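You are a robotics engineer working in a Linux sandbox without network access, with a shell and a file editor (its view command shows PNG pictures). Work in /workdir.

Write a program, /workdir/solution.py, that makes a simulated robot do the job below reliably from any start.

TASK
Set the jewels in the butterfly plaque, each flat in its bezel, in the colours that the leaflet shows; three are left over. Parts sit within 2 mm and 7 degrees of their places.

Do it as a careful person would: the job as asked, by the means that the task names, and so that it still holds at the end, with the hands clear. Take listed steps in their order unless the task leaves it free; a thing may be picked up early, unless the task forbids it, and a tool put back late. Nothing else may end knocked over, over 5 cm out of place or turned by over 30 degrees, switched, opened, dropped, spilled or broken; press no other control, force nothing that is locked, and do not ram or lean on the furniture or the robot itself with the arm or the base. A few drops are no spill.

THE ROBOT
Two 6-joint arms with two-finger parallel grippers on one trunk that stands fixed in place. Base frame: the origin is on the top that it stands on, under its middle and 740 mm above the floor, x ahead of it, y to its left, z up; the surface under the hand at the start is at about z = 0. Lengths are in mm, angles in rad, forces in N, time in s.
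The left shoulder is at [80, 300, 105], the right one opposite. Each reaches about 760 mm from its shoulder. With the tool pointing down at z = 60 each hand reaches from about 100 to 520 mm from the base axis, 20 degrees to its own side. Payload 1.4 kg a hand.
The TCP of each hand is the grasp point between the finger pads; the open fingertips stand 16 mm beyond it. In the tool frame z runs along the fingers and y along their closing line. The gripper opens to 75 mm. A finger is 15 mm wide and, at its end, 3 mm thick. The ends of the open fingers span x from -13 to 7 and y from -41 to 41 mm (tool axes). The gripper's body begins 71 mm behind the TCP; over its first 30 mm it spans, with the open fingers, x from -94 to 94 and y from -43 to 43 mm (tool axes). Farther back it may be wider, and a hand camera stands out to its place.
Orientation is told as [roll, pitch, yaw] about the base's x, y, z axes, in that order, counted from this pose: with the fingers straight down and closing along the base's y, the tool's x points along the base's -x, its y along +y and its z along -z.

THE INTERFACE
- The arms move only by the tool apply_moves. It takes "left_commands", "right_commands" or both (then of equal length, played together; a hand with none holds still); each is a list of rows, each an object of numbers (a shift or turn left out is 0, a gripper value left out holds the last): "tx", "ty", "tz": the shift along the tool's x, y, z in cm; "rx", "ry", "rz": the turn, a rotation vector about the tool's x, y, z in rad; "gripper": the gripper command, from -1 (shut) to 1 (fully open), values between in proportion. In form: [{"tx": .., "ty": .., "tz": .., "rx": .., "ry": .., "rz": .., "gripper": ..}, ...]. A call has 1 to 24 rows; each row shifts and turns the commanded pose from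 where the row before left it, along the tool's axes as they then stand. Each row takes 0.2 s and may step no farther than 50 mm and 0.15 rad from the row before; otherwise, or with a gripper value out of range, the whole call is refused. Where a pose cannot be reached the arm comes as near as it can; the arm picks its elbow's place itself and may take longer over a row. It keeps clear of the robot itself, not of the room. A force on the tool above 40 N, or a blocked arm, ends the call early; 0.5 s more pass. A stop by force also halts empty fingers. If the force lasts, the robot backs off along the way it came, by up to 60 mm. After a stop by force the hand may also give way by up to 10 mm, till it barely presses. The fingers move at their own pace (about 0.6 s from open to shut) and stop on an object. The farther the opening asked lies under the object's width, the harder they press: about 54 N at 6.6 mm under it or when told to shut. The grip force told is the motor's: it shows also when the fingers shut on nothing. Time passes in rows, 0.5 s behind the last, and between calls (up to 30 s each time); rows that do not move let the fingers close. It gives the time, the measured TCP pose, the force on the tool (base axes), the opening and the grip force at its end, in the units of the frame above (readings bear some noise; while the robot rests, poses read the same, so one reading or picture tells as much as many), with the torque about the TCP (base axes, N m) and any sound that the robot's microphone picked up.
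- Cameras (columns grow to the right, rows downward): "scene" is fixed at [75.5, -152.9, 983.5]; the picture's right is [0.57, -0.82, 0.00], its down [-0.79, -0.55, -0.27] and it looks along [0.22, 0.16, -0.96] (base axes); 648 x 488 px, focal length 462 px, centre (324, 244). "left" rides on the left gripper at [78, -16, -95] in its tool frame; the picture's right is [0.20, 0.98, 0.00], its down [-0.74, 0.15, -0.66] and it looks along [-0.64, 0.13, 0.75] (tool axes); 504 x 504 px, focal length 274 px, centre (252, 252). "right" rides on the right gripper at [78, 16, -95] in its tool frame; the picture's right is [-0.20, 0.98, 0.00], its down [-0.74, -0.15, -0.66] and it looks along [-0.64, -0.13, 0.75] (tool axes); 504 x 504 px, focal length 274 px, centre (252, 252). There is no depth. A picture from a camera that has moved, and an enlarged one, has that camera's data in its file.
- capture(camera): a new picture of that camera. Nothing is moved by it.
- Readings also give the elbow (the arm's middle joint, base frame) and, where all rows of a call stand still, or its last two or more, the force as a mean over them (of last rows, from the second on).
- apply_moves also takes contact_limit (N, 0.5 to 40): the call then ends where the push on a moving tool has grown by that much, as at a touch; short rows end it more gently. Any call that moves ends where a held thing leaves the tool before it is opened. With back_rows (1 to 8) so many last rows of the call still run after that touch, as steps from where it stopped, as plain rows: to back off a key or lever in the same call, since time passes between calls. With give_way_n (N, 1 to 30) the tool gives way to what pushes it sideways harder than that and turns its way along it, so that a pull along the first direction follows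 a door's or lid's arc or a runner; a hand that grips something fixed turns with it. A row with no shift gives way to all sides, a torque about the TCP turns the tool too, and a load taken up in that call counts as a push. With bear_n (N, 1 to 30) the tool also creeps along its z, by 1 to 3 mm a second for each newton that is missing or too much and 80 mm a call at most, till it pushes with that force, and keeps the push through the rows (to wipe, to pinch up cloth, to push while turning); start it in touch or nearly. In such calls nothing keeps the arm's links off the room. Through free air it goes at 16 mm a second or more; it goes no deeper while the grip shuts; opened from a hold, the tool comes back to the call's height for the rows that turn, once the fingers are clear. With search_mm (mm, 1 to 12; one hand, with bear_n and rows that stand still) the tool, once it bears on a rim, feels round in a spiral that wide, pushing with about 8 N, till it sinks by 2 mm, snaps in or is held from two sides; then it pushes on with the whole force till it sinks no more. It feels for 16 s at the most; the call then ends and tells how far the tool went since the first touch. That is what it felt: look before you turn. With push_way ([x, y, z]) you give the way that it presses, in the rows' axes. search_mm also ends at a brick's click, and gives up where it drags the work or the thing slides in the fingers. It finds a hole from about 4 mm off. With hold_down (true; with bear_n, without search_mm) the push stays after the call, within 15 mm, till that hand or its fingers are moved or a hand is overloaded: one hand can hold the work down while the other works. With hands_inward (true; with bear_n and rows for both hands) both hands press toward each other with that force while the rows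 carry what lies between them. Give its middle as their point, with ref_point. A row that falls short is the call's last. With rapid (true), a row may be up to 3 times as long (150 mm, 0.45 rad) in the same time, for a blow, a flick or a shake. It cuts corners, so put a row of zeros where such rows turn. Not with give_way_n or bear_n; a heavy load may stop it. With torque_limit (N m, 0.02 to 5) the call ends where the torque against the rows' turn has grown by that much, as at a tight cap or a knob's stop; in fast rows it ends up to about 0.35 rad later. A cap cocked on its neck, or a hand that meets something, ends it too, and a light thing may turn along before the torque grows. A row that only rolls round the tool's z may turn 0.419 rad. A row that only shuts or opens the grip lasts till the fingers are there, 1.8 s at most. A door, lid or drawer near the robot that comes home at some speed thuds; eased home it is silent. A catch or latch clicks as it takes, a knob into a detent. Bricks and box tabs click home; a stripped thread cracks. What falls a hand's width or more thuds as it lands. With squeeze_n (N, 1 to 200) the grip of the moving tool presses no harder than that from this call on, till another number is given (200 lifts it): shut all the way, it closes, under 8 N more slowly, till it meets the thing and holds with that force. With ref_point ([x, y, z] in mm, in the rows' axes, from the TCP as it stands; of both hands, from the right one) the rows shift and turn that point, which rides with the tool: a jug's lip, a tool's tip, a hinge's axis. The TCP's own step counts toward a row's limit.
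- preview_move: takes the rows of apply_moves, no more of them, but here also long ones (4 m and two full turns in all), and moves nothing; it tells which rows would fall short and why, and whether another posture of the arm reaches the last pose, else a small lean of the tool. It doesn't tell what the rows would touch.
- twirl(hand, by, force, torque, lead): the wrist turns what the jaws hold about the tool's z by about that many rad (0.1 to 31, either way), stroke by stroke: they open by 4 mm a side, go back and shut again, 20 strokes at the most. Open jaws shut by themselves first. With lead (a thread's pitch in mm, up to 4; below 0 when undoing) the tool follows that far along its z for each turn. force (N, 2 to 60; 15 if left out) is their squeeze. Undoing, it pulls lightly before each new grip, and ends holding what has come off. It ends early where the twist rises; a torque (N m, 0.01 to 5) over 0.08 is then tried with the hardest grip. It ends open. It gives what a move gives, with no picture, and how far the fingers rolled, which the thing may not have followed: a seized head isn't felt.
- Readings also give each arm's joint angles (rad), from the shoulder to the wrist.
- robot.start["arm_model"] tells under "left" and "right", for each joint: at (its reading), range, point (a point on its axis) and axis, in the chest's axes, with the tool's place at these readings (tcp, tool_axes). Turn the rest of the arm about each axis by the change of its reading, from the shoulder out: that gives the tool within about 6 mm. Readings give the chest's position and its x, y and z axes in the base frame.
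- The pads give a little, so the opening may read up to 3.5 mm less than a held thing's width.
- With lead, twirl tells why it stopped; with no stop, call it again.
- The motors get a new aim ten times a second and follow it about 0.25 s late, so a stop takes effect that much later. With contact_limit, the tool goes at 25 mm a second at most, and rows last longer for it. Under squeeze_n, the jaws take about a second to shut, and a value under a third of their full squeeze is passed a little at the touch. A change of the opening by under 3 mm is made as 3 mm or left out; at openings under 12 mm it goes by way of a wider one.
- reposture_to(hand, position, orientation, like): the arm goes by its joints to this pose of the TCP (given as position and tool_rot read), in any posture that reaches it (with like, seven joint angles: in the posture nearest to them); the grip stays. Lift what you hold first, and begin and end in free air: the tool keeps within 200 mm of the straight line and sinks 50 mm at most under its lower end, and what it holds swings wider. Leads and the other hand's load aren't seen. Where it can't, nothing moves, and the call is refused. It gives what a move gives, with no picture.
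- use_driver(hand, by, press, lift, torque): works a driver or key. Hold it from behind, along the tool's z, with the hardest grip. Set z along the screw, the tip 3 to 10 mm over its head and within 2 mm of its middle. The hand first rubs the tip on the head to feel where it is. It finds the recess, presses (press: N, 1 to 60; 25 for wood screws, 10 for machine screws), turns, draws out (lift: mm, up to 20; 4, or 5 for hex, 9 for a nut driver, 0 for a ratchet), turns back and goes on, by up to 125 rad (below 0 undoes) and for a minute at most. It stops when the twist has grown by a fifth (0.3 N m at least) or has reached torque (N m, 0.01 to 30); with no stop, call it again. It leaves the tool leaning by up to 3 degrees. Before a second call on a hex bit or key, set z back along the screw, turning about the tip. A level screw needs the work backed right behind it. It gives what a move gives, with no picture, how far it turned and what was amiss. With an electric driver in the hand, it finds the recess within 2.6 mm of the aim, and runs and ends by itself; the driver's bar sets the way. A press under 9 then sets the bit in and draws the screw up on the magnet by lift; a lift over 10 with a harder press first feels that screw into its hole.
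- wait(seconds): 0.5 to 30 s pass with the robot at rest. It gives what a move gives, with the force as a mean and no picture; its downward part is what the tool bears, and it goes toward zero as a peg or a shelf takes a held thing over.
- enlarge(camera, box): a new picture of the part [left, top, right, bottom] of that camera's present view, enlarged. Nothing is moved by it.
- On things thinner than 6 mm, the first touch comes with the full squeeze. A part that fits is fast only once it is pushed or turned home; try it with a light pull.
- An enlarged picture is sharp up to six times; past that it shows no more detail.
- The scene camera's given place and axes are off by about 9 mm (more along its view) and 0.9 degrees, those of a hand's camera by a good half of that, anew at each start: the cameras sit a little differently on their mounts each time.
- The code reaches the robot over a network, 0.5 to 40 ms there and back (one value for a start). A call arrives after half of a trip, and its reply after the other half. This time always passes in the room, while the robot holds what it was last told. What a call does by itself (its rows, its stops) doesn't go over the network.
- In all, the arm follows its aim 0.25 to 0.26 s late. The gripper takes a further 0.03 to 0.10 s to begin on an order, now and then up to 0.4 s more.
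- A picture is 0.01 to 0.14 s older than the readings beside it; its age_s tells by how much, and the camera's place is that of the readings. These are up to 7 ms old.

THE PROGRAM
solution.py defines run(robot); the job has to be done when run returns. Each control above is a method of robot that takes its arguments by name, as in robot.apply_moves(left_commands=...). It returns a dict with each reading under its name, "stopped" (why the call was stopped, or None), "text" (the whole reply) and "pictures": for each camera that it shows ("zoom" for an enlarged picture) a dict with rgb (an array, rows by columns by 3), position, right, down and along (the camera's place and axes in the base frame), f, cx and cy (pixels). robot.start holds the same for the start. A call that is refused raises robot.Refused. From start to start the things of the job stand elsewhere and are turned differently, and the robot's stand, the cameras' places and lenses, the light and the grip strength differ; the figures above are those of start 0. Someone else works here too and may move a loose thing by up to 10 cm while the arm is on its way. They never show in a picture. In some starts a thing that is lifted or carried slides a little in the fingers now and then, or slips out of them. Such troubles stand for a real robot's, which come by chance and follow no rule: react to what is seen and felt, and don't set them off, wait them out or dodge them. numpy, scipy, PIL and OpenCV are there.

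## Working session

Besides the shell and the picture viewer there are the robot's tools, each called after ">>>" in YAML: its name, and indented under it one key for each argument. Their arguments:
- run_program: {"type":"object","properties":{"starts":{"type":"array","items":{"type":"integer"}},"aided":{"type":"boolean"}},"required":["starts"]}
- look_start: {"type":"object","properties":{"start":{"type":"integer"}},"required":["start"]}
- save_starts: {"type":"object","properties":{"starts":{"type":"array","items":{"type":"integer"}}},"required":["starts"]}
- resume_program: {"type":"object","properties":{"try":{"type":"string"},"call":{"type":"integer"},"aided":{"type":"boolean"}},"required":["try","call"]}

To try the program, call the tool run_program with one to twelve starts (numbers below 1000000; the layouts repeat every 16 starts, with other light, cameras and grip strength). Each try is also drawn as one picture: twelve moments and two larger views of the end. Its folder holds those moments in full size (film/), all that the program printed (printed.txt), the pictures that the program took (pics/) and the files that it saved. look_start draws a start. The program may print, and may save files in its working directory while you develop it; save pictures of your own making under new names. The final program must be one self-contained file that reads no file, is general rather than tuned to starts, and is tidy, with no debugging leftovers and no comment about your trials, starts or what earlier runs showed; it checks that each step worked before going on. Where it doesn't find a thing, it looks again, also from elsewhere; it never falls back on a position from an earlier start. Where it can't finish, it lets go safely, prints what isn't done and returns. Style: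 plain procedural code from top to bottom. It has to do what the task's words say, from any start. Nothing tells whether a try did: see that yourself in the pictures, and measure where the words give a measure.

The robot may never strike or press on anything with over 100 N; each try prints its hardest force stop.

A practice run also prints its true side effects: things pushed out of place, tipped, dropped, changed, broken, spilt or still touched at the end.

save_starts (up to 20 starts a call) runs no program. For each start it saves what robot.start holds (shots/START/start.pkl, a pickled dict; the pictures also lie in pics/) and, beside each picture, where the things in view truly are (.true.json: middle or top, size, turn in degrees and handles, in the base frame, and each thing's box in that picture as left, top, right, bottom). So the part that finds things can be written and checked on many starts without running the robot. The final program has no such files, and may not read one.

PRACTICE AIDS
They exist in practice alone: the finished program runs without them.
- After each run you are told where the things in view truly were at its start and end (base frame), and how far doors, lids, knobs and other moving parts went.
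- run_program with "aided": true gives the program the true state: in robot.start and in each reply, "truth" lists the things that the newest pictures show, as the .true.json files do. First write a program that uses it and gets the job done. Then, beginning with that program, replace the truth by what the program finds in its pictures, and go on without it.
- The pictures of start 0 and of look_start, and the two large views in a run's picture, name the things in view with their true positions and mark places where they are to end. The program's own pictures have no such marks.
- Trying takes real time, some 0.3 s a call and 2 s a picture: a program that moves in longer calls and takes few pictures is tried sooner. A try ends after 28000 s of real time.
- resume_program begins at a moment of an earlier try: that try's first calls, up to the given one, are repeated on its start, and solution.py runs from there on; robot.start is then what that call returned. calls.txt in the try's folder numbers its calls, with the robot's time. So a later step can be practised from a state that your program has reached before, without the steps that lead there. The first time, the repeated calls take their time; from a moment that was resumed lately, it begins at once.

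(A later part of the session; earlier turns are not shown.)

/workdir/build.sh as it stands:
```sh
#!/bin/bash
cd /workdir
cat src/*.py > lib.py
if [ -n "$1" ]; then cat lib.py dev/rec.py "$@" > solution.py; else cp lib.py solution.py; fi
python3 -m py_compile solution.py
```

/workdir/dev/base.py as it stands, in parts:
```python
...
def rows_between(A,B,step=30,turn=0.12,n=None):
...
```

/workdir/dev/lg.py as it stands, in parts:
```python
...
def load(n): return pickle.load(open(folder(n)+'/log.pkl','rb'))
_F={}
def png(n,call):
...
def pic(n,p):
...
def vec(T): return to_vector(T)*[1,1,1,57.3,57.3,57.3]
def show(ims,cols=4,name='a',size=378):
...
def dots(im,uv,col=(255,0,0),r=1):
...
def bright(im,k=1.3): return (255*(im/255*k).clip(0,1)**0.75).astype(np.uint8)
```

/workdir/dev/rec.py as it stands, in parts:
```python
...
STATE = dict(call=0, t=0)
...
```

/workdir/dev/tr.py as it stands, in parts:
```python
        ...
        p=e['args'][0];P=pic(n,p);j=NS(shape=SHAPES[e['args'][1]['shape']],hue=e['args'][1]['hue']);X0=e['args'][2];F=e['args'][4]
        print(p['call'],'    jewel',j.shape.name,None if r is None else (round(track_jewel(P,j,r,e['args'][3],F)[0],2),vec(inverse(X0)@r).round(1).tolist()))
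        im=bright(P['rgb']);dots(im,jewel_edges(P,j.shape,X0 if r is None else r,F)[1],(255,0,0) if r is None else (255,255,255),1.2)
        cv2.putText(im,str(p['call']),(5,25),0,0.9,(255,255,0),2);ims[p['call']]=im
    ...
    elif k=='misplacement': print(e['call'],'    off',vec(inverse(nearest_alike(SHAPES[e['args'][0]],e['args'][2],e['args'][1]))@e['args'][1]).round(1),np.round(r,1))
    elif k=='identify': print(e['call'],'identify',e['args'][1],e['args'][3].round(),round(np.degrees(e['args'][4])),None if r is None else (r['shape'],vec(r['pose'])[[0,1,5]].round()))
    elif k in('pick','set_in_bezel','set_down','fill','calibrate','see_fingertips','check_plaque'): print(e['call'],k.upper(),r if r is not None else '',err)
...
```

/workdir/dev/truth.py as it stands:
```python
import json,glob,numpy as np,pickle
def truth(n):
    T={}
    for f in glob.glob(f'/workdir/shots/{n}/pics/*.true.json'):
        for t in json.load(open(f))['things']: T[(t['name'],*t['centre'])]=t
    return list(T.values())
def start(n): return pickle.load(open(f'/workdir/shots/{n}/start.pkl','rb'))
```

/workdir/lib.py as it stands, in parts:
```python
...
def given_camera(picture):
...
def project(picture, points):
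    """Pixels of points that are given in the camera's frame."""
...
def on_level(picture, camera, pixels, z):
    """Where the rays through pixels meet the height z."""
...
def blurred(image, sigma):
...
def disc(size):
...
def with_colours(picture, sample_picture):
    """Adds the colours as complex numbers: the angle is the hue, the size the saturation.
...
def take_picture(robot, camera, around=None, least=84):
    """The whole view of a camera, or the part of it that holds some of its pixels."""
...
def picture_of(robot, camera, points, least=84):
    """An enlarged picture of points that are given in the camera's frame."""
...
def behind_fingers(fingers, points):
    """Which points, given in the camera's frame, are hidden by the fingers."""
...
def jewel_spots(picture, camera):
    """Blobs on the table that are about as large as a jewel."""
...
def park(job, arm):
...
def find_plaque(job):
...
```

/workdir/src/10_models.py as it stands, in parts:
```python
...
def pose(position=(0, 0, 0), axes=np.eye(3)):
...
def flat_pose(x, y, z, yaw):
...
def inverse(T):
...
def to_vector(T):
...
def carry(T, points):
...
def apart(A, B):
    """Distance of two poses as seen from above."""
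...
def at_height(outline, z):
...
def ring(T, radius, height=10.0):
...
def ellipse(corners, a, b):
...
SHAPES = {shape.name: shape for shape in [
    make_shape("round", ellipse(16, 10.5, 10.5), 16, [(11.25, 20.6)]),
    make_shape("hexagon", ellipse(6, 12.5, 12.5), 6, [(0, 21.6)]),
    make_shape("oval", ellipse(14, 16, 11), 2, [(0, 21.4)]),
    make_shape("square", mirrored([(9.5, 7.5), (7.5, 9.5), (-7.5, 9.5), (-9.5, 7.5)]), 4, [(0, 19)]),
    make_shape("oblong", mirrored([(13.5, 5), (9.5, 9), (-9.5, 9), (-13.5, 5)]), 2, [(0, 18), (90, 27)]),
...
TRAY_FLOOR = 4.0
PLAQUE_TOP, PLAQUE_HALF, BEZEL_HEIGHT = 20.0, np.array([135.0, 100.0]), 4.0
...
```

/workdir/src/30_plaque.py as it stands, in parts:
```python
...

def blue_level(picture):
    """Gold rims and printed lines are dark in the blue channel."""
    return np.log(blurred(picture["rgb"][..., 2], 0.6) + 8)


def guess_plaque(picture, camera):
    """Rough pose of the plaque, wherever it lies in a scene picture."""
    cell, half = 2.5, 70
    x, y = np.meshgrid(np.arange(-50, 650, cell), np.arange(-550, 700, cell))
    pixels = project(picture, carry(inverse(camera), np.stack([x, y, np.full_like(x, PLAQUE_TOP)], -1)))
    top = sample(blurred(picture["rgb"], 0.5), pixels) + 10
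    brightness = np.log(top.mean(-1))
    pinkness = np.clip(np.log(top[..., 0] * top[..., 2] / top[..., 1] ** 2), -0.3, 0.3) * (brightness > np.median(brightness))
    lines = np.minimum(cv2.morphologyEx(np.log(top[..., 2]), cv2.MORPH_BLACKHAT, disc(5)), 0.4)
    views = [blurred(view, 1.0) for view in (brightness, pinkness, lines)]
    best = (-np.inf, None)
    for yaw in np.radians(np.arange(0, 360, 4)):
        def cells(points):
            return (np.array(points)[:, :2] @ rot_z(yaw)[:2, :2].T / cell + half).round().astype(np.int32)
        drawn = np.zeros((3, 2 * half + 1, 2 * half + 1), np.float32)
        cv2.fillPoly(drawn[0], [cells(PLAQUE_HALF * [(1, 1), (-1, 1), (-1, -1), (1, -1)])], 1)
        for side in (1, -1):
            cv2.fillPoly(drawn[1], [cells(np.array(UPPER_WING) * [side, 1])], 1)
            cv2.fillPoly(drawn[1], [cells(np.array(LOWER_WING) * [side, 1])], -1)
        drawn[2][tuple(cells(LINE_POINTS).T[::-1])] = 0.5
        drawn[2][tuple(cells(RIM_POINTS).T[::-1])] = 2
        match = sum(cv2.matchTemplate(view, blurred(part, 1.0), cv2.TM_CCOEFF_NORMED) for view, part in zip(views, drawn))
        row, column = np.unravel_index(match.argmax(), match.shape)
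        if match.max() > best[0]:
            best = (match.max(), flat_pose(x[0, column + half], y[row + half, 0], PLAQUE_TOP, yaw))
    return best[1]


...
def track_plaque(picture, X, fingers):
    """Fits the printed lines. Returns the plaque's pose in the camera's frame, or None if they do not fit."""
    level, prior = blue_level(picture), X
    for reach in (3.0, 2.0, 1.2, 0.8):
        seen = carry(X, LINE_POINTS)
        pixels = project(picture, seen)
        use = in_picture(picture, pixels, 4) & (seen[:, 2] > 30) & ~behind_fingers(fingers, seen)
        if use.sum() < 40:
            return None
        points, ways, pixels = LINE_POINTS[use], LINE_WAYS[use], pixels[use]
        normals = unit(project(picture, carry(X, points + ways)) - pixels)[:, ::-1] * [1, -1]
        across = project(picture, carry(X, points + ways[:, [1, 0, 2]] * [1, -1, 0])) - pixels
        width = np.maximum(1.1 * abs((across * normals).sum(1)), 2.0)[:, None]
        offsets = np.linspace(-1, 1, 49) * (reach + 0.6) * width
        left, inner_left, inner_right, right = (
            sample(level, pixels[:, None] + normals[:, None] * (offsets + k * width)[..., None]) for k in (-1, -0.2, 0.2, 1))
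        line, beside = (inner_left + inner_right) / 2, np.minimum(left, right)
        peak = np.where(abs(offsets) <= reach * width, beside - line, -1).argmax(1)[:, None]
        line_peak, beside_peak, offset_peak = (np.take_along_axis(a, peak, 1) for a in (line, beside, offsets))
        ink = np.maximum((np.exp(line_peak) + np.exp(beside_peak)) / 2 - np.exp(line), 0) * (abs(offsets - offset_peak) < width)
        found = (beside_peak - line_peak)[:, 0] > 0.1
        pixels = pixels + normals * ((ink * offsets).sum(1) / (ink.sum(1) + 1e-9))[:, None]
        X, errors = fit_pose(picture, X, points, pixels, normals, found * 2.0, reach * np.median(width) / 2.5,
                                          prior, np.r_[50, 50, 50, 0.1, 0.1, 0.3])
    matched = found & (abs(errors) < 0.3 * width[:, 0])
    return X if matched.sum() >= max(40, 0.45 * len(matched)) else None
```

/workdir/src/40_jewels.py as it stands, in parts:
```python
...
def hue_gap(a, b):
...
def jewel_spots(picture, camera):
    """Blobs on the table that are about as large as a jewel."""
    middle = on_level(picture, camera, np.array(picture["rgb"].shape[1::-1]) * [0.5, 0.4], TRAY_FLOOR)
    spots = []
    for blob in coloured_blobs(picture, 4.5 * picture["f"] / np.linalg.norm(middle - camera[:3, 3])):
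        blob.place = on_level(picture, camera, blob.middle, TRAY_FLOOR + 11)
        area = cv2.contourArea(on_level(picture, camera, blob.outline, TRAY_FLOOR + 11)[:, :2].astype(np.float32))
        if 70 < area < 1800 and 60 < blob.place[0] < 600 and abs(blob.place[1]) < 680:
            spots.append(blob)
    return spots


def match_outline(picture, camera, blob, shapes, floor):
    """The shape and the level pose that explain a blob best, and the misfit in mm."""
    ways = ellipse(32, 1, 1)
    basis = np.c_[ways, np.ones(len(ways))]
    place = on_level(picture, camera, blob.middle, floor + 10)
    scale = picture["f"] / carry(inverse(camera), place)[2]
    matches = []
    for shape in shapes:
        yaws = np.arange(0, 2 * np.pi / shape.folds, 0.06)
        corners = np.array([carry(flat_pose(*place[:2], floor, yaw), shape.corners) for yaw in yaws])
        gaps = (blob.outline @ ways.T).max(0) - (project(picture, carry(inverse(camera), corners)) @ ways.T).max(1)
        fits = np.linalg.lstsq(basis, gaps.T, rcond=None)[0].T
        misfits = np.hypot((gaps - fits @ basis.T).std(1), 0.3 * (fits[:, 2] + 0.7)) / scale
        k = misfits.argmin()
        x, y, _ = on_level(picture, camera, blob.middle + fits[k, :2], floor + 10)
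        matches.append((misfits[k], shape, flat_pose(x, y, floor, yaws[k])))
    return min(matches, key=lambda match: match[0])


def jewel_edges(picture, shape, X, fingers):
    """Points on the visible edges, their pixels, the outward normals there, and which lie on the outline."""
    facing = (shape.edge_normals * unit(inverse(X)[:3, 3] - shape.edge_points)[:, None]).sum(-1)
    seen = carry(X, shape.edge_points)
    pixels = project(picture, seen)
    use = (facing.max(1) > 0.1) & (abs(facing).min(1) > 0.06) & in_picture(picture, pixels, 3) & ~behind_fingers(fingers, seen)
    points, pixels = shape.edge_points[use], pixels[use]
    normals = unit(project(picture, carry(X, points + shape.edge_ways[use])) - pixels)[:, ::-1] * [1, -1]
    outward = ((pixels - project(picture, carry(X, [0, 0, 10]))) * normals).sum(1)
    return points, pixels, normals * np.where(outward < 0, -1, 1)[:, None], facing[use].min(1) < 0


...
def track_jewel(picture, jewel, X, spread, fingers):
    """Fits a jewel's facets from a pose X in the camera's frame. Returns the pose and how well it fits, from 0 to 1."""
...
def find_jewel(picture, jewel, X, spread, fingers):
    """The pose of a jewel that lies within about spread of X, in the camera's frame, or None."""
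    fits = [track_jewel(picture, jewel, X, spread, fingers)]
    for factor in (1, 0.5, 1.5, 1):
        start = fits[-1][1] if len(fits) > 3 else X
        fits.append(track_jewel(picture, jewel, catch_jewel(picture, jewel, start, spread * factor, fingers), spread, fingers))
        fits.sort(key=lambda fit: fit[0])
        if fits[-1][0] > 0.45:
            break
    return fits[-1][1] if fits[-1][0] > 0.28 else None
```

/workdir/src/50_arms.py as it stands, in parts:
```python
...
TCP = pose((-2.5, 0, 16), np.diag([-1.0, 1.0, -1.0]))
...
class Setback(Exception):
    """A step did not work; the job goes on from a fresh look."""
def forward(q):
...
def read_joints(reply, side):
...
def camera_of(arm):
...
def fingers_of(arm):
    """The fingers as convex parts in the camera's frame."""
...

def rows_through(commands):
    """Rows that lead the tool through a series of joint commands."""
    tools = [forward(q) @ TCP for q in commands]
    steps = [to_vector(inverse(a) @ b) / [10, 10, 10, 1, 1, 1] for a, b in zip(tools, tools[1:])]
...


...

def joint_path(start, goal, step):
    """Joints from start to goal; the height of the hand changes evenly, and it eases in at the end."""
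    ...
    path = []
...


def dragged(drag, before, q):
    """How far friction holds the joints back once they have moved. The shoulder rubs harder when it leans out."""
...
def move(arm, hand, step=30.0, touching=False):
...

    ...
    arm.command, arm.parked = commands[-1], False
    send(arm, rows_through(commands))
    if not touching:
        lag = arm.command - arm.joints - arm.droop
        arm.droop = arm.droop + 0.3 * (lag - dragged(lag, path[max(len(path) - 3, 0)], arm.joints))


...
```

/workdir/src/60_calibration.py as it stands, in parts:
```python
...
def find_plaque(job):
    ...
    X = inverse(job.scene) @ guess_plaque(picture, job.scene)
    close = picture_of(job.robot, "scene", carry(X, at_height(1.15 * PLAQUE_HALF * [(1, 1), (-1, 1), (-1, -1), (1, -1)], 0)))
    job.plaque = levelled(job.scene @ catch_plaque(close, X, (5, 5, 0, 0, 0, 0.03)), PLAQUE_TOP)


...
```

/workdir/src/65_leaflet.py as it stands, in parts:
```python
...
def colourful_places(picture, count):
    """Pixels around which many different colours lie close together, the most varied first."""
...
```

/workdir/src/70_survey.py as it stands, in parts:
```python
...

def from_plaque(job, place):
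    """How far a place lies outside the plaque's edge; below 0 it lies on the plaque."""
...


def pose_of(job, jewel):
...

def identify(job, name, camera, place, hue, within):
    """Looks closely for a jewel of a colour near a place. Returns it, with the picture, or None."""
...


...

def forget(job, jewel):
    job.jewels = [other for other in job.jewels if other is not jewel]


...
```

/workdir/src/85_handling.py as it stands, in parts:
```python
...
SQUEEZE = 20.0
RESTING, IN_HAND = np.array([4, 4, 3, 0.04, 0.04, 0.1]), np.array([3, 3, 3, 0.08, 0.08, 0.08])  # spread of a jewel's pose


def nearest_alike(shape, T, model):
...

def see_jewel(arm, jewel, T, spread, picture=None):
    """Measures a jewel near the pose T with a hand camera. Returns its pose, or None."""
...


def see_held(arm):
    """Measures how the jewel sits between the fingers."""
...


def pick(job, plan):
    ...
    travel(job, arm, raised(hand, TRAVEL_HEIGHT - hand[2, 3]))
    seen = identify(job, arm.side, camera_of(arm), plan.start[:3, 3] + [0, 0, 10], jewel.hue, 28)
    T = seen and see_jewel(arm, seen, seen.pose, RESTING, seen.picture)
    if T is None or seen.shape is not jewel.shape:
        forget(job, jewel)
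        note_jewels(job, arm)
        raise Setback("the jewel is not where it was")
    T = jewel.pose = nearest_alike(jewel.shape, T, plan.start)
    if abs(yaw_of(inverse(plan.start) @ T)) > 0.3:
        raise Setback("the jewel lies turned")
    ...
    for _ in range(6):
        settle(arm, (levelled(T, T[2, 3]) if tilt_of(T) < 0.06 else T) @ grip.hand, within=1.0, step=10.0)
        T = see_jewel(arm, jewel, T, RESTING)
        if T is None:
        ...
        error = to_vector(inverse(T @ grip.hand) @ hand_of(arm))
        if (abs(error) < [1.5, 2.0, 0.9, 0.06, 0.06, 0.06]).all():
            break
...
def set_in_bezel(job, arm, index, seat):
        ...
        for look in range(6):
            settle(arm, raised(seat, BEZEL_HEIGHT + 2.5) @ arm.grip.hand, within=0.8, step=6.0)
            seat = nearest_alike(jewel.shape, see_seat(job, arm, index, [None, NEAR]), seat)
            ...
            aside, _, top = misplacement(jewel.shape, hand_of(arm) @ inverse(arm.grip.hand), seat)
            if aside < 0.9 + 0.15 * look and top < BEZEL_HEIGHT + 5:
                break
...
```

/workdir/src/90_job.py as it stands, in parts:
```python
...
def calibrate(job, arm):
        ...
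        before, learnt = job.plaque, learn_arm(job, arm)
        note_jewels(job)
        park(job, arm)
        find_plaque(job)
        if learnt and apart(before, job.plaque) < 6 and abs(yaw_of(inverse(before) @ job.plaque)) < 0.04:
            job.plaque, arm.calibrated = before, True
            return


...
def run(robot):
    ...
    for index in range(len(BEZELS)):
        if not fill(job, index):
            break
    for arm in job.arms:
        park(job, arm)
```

View /workdir/tmp/a.png

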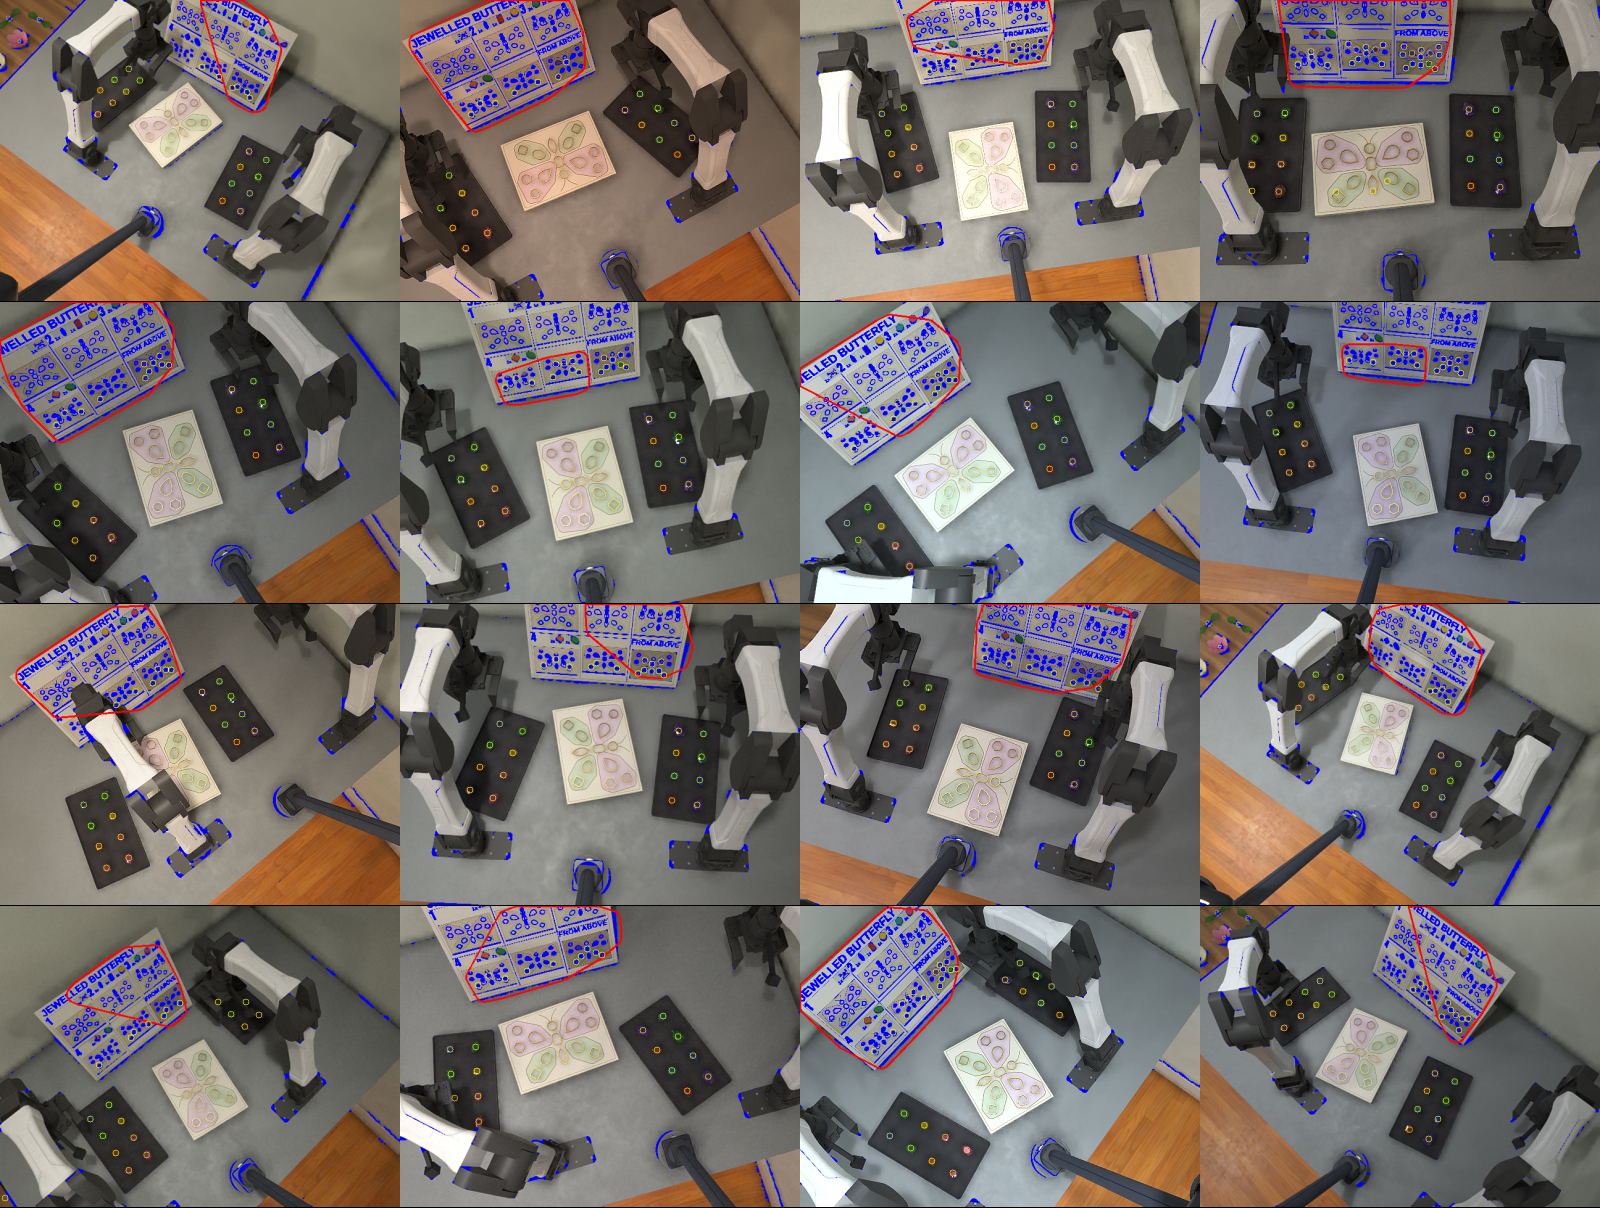

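```bash
cd /workdir; cat >> src/65_leaflet.py <<'E'


def find_leaflet(job):
    """The outline of the part of the table that the leaflet covers for the scene camera: dense print on paper."""
    picture = take_picture(job.robot, "scene")
    level = np.log(blurred(picture["rgb"].mean(-1), 0.7) + 10)
    column, row = next(colourful_places(picture, 1))
    paper = cv2.morphologyEx(level, cv2.MORPH_CLOSE, disc(9))
    printed = ((paper - level > 0.15) & (paper > blurred(paper, 8)[row, column] - 0.3)).astype(np.uint8)
    plaque = project(picture, carry(inverse(job.scene) @ job.plaque, plaque_corners(10)))
    printed = cv2.morphologyEx(cv2.fillPoly(printed, [plaque.astype(np.int32)], 0), cv2.MORPH_CLOSE, disc(27))
    printed[row, column] = 1
    labels = ndimage.label(cv2.morphologyEx(printed, cv2.MORPH_OPEN, disc(21)))[0]
    sheet = np.argwhere(labels == np.bincount(labels[labels > 0], minlength=2)[1:].argmax() + 1)
    pixels = np.vstack([sheet[:, ::-1], [column, row]])
    return cv2.convexHull(on_level(picture, job.scene, pixels, TRAY_FLOOR + 11)[:, :2].astype(np.float32))


def from_leaflet(job, place):
    return -cv2.pointPolygonTest(job.leaflet, (float(place[0]), float(place[1])), True)
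E
python3 - <<'E'
p='/workdir/src/65_leaflet.py';s=open(p).read()
s=s.replace("    printed[row, column] = 1\n","");open(p,'w').write(s)
p='/workdir/src/30_plaque.py';s=open(p).read()
s=s.replace('''def blue_level(picture):''','''def plaque_corners(margin=0):
    return at_height((PLAQUE_HALF + margin) * [(1, 1), (-1, 1), (-1, -1), (1, -1)], 0)


def blue_level(picture):''')
s=s.replace("cells(PLAQUE_HALF * [(1, 1), (-1, 1), (-1, -1), (1, -1)])","cells(plaque_corners())")
s=s.replace("""                                          prior, np.r_""","""                             prior, np.r_""")
open(p,'w').write(s)
p='/workdir/src/60_calibration.py';s=open(p).read()
s=s.replace("carry(X, at_height(1.15 * PLAQUE_HALF * [(1, 1), (-1, 1), (-1, -1), (1, -1)], 0))","carry(X, plaque_corners(18))")
open(p,'w').write(s)
E
./build.sh; cat >> dev/lg.py <<'E'
def pic_at(n,call):
    png(n,call);f=_F[n][call];J=json.load(open(f[:-4]+'.json'))
    cam=[e for e in load(n) if e['call']==call and e['kind'] in('capture','enlarge')][0]['kw']['camera']
    return J,cam
E
cd dev; python3 - <<'E'
from lg import *
from truth import *
ims=[]
for n in range(16):
    p=start(n)['pictures']['scene'];P=with_colours(p,p);im=p['rgb'].copy();C=given_camera(p)
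    lib.take_picture=lambda *a:P
    job=SimpleNamespace(robot=None,scene=C,plaque=guess_plaque(P,C));job.leaflet=find_leaflet(job)
    S=jewel_spots(P,C);T=[t['centre'] for t in truth(n) if t['name'].endswith('jewel')]
    real=[min(np.linalg.norm(s.place[:2]-t[:2]) for t in T)<35 for s in S];d=np.array([from_leaflet(job,s.place) for s in S])
    print(n,job.leaflet[:,0].min(0).round(),job.leaflet[:,0].max(0).round(),'nearest real',d[real].min().round(),'false outside',[(s.place[:2].round().tolist(),round(x)) for s,x,r in zip(S,d,real) if not r and x>0])
print(pic_at(9,99))
E
```

```text
0 [523. -83.] [919. 467.] nearest real 158.0 false outside [([196.0, 388.0], 360)]
1 [ 525. -273.] [899. 232.] nearest real 149.0 false outside [([340.0, -317.0], 217), ([253.0, 256.0], 297)]
2 [ 501. -247.] [789. 230.] nearest real 108.0 false outside [([313.0, -244.0], 204), ([248.0, 237.0], 265)]
3 [ 467. -158.] [745. 339.] nearest real 88.0 false outside [([212.0, 30.0], 259), ([191.0, 281.0], 288), ([188.0, 63.0], 284), ([187.0, 149.0], 288)]
4 [ 522. -223.] [879. 265.] nearest real 131.0 false outside [([224.0, 226.0], 302)]
5 [ 502. -240.] [840. 206.] nearest real 130.0 false outside [([204.0, 200.0], 303)]
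6 [515. -47.] [850. 431.] nearest real 131.0 false outside [([276.0, -123.0], 282), ([405.0, 510.0], 169)]
7 [ 507. -217.] [811. 278.] nearest real 142.0 false outside [([215.0, 242.0], 301)]
8 [527. -67.] [881. 441.] nearest real 92.0 false outside [([374.0, -65.0], 181), ([172.0, 485.0], 449)]
9 [ 509. -258.] [799. 217.] nearest real 132.0 false outside [([167.0, 264.0], 367)]
10 [ 541. -310.] [922. 216.] nearest real 61.0 false outside [([249.0, 225.0], 314)]
11 [526. -97.] [901. 389.] nearest real 131.0 false outside [([246.0, 410.0], 320)]
12 [ 530. -323.] [881. 180.] nearest real 98.0 false outside [([249.0, 183.0], 289), ([432.0, 559.0], 439)]
13 [526. -48.] [810. 422.] nearest real 131.0 false outside [([284.0, -109.0], 264), ([418.0, 483.0], 156)]
14 [ 503. -375.] [870. 132.] nearest real 135.0 false outside [([171.0, 123.0], 334)]
15 [490. -27.] [830. 446.] nearest real 130.0 false outside [([353.0, 501.0], 203), ([317.0, -96.0], 196)]
({'position': [163.8, -224.8, 176.7], 'right': [0.1614, 0.986, 0.0404], 'down': [0.7293, -0.1467, 0.6683], 'along': [0.6649, -0.0784, -0.7428], 'f': 841.2, 'cx': 267.4, 'cy': 528.6, 'age_s': 0.037}, 'right')
```

```bash
cd /workdir; python3 - <<'E'
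p='/workdir/src/40_jewels.py';s=open(p).read()
s=s.replace('''    """The pose of a jewel that lies within about spread of X, in the camera's frame, or None."""''','''    """The best fit of a jewel that lies within about spread of X, in the camera's frame."""''')
s=s.replace("    return fits[-1][1] if fits[-1][0] > 0.28 else None\n","    return fits[-1]\n")
open(p,'w').write(s)
p='/workdir/dev/lg.py';s=open(p).read()
s=s.replace("    return J,cam\n","    return pic(n,dict(J,call=call,camera=cam))\n");open(p,'w').write(s)
E
./build.sh; cd dev; cat > t9.py <<'E'
from lg import *
import time
n=int(sys.argv[1]);L=load(n);ims=[]
for e in L:
    if e['kind']=='identify' and e['args'][3][0]<480:
        P=pic_at(n,e['call']+1);_,name,C,place,hue,within=e['args']
        spots=[s for s in jewel_spots(P,C) if hue_gap(s.hue,hue)<0.25]
        if not spots: print(e['call'],name,place.round(),round(np.degrees(hue)),'no spot');continue
        s=min(spots,key=lambda s:np.linalg.norm(s.place-place));out=[];t=time.time()
        for sh in SHAPES.values():
            m,_,T=match_outline(P,C,s,[sh],4)
            sc,X=find_jewel(P,SimpleNamespace(shape=sh,hue=s.hue),inverse(C)@T,np.array([1.5,1.5,2,.03,.03,.12]),[]) if m<2.5 else (0,None)
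            out.append((round(sc,2),round(m,2),sh.name[:4],X,sh))
        out.sort(key=lambda o:-o[0]);print(e['call'],name,place[:2].round(),round(np.degrees(hue)),' | '.join('%s %.2f m%.2f'%(o[2],o[0],o[1]) for o in out[:4]),round(time.time()-t,1))
        if out[0][3] is not None: ims.append(dots(bright(P['rgb']),jewel_edges(P,out[0][4],out[0][3],[])[1],(255,255,255),1))
show(ims[:24],6,size=260)
E
python3 t9.py 9
```

```text
38 scene [ 393. -174.] -98 tear 0.40 m0.37 | marq 0.12 m2.22 | oblo 0.11 m1.85 | oval 0.10 m1.48 2.3
39 scene [ 390. -242.] -172 hexa 0.48 m0.19 | squa 0.18 m0.77 | oblo 0.15 m1.32 | roun 0.14 m0.58 2.0
40 scene [395. 283.] 132 oval 0.23 m0.53 | oblo 0.14 m0.94 | hexa 0.13 m1.87 | squa 0.13 m1.91 3.7
41 scene [392. 352.] -130 roun 0.30 m0.22 | hexa 0.18 m0.60 | oval 0.14 m1.63 | squa 0.14 m0.71 2.6
42 scene [ 324. -239.] 136 tear 0.52 m0.42 | oval 0.14 m1.49 | oblo 0.14 m1.86 | marq 0.12 m2.29 2.0
43 scene [ 328. -171.] 20 squa 0.48 m0.13 | oblo 0.21 m1.31 | hexa 0.17 m0.84 | roun 0.16 m0.82 2.6
44 scene [ 257. -235.] -131 marq 0.53 m0.43 | oblo 0.16 m2.37 | tear 0.15 m1.84 | oval 0.14 m1.93 2.0
45 scene [ 262. -167.] -173 hexa 0.46 m0.17 | squa 0.13 m0.82 | oval 0.12 m1.78 | oblo 0.12 m1.44 2.9
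46 scene [255. 122.  32.] 33 no spot
47 scene [251. 277.] -24 roun 0.17 m2.06 | hexa 0.07 m2.33 | squa 0.05 m2.29 | oblo 0.05 m2.06 2.9
48 scene [ 190. -231.] -98 tear 0.57 m0.28 | oval 0.14 m1.55 | oblo 0.14 m1.94 | marq 0.14 m2.21 1.9
49 scene [ 195. -163.] -1 oblo 0.58 m0.13 | squa 0.24 m1.38 | oval 0.19 m0.72 | roun 0.15 m1.64 2.6
50 scene [191. 280.] -26 oval 0.49 m0.21 | oblo 0.15 m0.75 | hexa 0.14 m1.87 | tear 0.13 m1.61 3.6
51 scene [191. 344.] -26 roun 0.19 m2.15 | squa 0.13 m2.28 | hexa 0.09 m2.43 | oval 0.08 m1.91 2.4
52 scene [182.  62.  32.] 41 no spot
53 scene [181. 148.  32.] 47 no spot
84 scene [325. 351.] 135 oval 0.46 m0.28 | oblo 0.18 m0.69 | hexa 0.16 m1.82 | tear 0.15 m1.59 3.5
85 scene [325. 282.] 46 roun 0.35 m0.20 | hexa 0.16 m0.60 | squa 0.15 m0.72 | oval 0.13 m1.73 2.7
86 scene [258. 281.] -26 roun 0.31 m0.16 | hexa 0.15 m0.58 | oval 0.14 m1.77 | squa 0.13 m0.76 2.4
87 scene [258. 350.] 19 squa 0.41 m0.19 | oblo 0.21 m1.31 | hexa 0.15 m0.87 | roun 0.13 m0.88 2.3
88 scene [223.  14.  32.] 48 no spot
89 scene [197. 100.  32.] 50 no spot
90 scene [191. 349.] -27 roun 0.41 m0.19 | hexa 0.15 m0.61 | squa 0.14 m0.79 | oblo 0.13 m1.53 2.3
91 scene [182.  63.  32.] 42 no spot
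92 scene [182. 146.  32.] 50 no spot
98 right [ 258. -236.] -132 marq 0.52 m0.66 | oblo 0.20 m2.01 | tear 0.17 m1.71 | oval 0.13 m1.58 1.5
158 right [ 196. -164.] -1 oblo 0.56 m0.17 | squa 0.35 m1.29 | hexa 0.20 m1.40 | oval 0.19 m0.70 2.2
212 left [326. 282.] 47 roun 0.50 m0.17 | hexa 0.20 m0.66 | squa 0.15 m0.78 | oval 0.13 m1.88 1.8
254 right [ 263. -167.] -173 hexa 0.67 m0.21 | roun 0.20 m0.50 | squa 0.16 m0.73 | oval 0.13 m1.74 1.9
296 right [ 392. -243.] -173 hexa 0.55 m0.39 | roun 0.21 m0.62 | squa 0.16 m0.79 | oval 0.12 m1.60 1.8
```

```bash
cd /workdir; python3 - <<'E'
p='src/50_arms.py';s=open(p).read()
a=s.index('def rows_through');b=s.index('def joint_path')
s=s[:a]+'''def rows_between(a, b):
    """Rows that lead the tool from one joint command to another."""
    step = to_vector(inverse(forward(a) @ TCP) @ forward(b) @ TCP)
    if np.linalg.norm(step[:3]) > 48 or np.linalg.norm(step[3:]) > 0.145:
        return rows_between(a, (a + b) / 2) + rows_between((a + b) / 2, b)
    return [dict(zip(("tx", "ty", "tz", "rx", "ry", "rz"), (step / [10, 10, 10, 1, 1, 1]).tolist()))]


def send(arm, rows, **options):
    """Plays rows and takes the readings. A stop leaves the command where the arm stands."""
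    for first in range(0, len(rows), 24):
        try:
            reply = arm.robot.apply_moves(**{arm.side + "_commands": rows[first:first + 24]}, **options)
        except arm.robot.Refused as refusal:
            arm.command = arm.joints
            raise Setback(f"the {arm.side} arm refused a move: {refusal}")
        arm.joints, arm.opening = read_joints(reply, arm.side), reply[arm.side + "_width"]
        if reply["stopped"] or "out of reach" in reply["text"]:
            arm.command = arm.joints
            raise Setback(f"the {arm.side} arm stopped: {reply['stopped'] or 'out of reach'}")


'''+s[b:]
s=s.replace("    send(arm, rows_through(commands))\n","    send(arm, [row for a, b in zip(commands, commands[1:]) for row in rows_between(a, b)])\n")
s=s.replace('''        arm.droop = arm.droop + 0.3 * (lag - dragged(lag, path[max(len(path) - 3, 0)], arm.joints))
''','''        surprise = lag - dragged(lag, path[max(len(path) - 3, 0)], arm.joints)
        arm.droop = arm.droop + surprise * np.clip(abs(surprise).max() / 0.04, 0.25, 0.8)
''')
open(p,'w').write(s)

p='src/70_survey.py';s=open(p).read()
a=s.index('def identify');b=s.index('def forget')
s=s[:a]+'''def identify(job, arm, place, hue, within):
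    """Looks closely, with a hand camera or else the scene camera, for a jewel of a colour near a place."""
    name, camera, fingers = view_of(job, arm)
    picture = picture_of(job.robot, name, carry(inverse(camera), ring(pose(place), within + 24, 0)))
    spots = [spot for spot in jewel_spots(picture, camera) if hue_gap(spot.hue, hue) < 0.25]
    if not spots:
        return None
    spot = min(spots, key=lambda spot: np.linalg.norm(on_level(picture, camera, spot.middle, place[2]) - place))
    on_plaque = from_plaque(job, place) < 0
    floor, spread = (PLAQUE_TOP + BEZEL_HEIGHT / 2, FALLEN) if on_plaque else (TRAY_FLOOR, RESTING)
    matches = sorted((match_outline(picture, camera, spot, shape, floor) for shape in SHAPES.values()), key=lambda match: match[0])
    best = (0.17, None)
    for misfit, shape, T in matches[:3]:
        jewel = SimpleNamespace(shape=shape, hue=spot.hue, seat=None)
        if misfit < matches[0][0] + 0.6 and apart(T, pose(place)) < within:
            score, X = find_jewel(picture, jewel, inverse(camera) @ T, spread, fingers)
            jewel.pose = camera @ X if arm else T
            best = max(best, (score - 0.1 * misfit, jewel), key=lambda fit: fit[0])
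    return best[1]


def note_jewels(job, arm=None, hue=None):
    """Adds the loose jewels in view, or those of one colour, to the known ones."""
    name, camera, fingers = view_of(job, arm)
    picture = take_picture(job.robot, name)
    for spot in jewel_spots(picture, camera):
        if from_plaque(job, spot.place) < 15:
            spot.place = on_level(picture, camera, spot.middle, PLAQUE_TOP + 12)
        known = any(apart(pose_of(job, jewel), pose(spot.place)) < 20 and hue_gap(jewel.hue, spot.hue) < 0.3 for jewel in job.jewels)
        wanted = (hue is None or hue_gap(hue, spot.hue) < 0.4) and from_leaflet(job, spot.place) > 10
        if wanted and not known and not behind_fingers(fingers, carry(inverse(camera), ring(pose(spot.place), 16, 0))).any():
            jewel = identify(job, arm, spot.place, spot.hue, 14)
            if jewel:
                job.jewels.append(jewel)


'''+s[b:]
s=s.replace('''def from_plaque(job, place):''','''# How far off a jewel's pose may be:
RESTING, FALLEN, IN_HAND = np.array([[2, 2, 3, 0.04, 0.04, 0.1], [2, 2, 3, 0.15, 0.15, 0.12], [3, 3, 3, 0.08, 0.08, 0.08]])


def view_of(job, arm):
    """The name and the pose of an arm's camera, or else of the scene camera, and the fingers in front of it."""
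    return (arm.side, camera_of(arm), fingers_of(arm)) if arm else ("scene", job.scene, [])


def from_plaque(job, place):''')
s=s.replace("note_jewels(job)","note_jewels(job, None, job.hues[index])").replace("note_jewels(job, arm)","note_jewels(job, arm, job.hues[index])")
open(p,'w').write(s)

p='src/40_jewels.py';s=open(p).read()
a=s.index('def match_outline');b=s.index('def jewel_edges')
s=s[:a]+'''def match_outline(picture, camera, blob, shape, floor):
    """The level pose of a shape that explains a blob best. Returns the misfit in mm, the shape and the pose."""
    ways = ellipse(32, 1, 1)
    basis = np.c_[ways, np.ones(len(ways))]
    place = on_level(picture, camera, blob.middle, floor + 10)
    scale = picture["f"] / carry(inverse(camera), place)[2]
    yaws = np.arange(0, 2 * np.pi / shape.folds, 0.06)
    corners = np.array([carry(flat_pose(*place[:2], floor, yaw), shape.corners) for yaw in yaws])
    gaps = (blob.outline @ ways.T).max(0) - (project(picture, carry(inverse(camera), corners)) @ ways.T).max(1)
    fits = np.linalg.lstsq(basis, gaps.T, rcond=None)[0].T
    misfits = np.hypot((gaps - fits @ basis.T).std(1), 0.3 * (fits[:, 2] + 0.7)) / scale
    k = misfits.argmin()
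    x, y, _ = on_level(picture, camera, blob.middle + fits[k, :2], floor + 10)
    return misfits[k], shape, flat_pose(x, y, floor, yaws[k])


'''+s[b:]
s=s.replace("abs(blob.place[1]) < 680","abs(blob.place[1]) < 660")
open(p,'w').write(s)

p='src/85_handling.py';s=open(p).read()
s=s.replace('''RESTING, IN_HAND = np.array([4, 4, 3, 0.04, 0.04, 0.1]), np.array([3, 3, 3, 0.08, 0.08, 0.08])  # spread of a jewel's pose
''','')
a=s.index('def see_jewel');b=s.index('def see_held')
s=s[:a]+'''def see_jewel(arm, jewel, T, spread):
    """Measures a jewel near the pose T with a hand camera. Returns its pose, or None."""
    X = inverse(camera_of(arm)) @ T
    picture = picture_of(arm.robot, arm.side, ring(X, abs(jewel.shape.outline).max() + 10))
    fits = []
    for widening in (1, 2.5, 4):
        fits.append(find_jewel(picture, jewel, X, spread * np.minimum(widening, [2, 2, 2, 4, 4, 4]), fingers_of(arm)))
        score, found = max(fits, key=lambda fit: fit[0])
        if score > 0.4:
            break
    return nearest_alike(jewel.shape, camera_of(arm) @ found, T) if score > 0.28 else None


'''+s[b:]
s=s.replace('''    seen = identify(job, arm.side, camera_of(arm), plan.start[:3, 3] + [0, 0, 10], jewel.hue, 28)
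    T = seen and see_jewel(arm, seen, seen.pose, RESTING, seen.picture)
    if T is None or seen.shape is not jewel.shape:
        forget(job, jewel)
        note_jewels(job, arm)
        raise Setback("the jewel is not where it was")
    T = jewel.pose = nearest_alike(jewel.shape, T, plan.start)
''','''    seen = identify(job, arm, plan.start[:3, 3] + [0, 0, 10], jewel.hue, 28)
    if seen is None or seen.shape is not jewel.shape:
        forget(job, jewel)
        note_jewels(job, arm, jewel.hue)
        raise Setback("the jewel is not where it was")
    T = jewel.pose = nearest_alike(jewel.shape, seen.pose, plan.start)
''')
s=s.replace("within=1.0, step=10.0)\n        T = see_jewel(arm, jewel, T, RESTING)","within=1.5, step=10.0)\n        T = see_jewel(arm, jewel, T, RESTING * [1.5, 1.5, 1, 1, 1, 1])")
s=s.replace("[1.5, 2.0, 0.9, 0.06, 0.06, 0.06]","[2.0, 2.5, 1.6, 0.06, 0.06, 0.06]")
s=s.replace("within=0.8, step=6.0","within=1.0, step=6.0").replace("aside < 0.9 + 0.15 * look","aside < 1.1 + 0.15 * look")
open(p,'w').write(s)

p='src/90_job.py';s=open(p).read()
s=s.replace("    find_plaque(job)\n    for arm in job.arms:\n        calibrate","    find_plaque(job)\n    job.leaflet = find_leaflet(job)\n    for arm in job.arms:\n        calibrate")
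s=s.replace('''        note_jewels(job)
        park(job, arm)
        find_plaque(job)
''','''        job.leaflet = find_leaflet(job)
        note_jewels(job)
        park(job, arm)
        find_plaque(job)
''')
s=s.replace('''        if not fill(job, index):
            break
''','''        if not fill(job, index):
            print("not done", index)
''')
open(p,'w').write(s)

p='dev/tr.py';s=open(p).read()
s=s.replace("None if r is None else (round(track_jewel(P,j,r,e['args'][3],F)[0],2),vec(inverse(X0)@r).round(1).tolist()))","'%.2f'%r[0],vec(inverse(X0)@r[1]).round(1).tolist())")
s=s.replace("X0 if r is None else r,F)[1],(255,0,0) if r is None else (255,255,255),1.2)","r[1],F)[1],(255,0,0) if r[0]<0.28 else (255,255,255),1.2)")
s=s.replace("print(e['call'],'identify',e['args'][1],e['args'][3].round(),round(np.degrees(e['args'][4]))","print(e['call'],'identify',e['args'][1] and e['args'][1]['side'],e['args'][2].round(),round(np.degrees(e['args'][3]))")
open(p,'w').write(s)
E
cat > dev/x1.py <<'E'
_fill=fill
def fill(job,index): return STATE['call']<1800 and _fill(job,index)
E
./build.sh dev/x1.py
```

```text
(no output)
```

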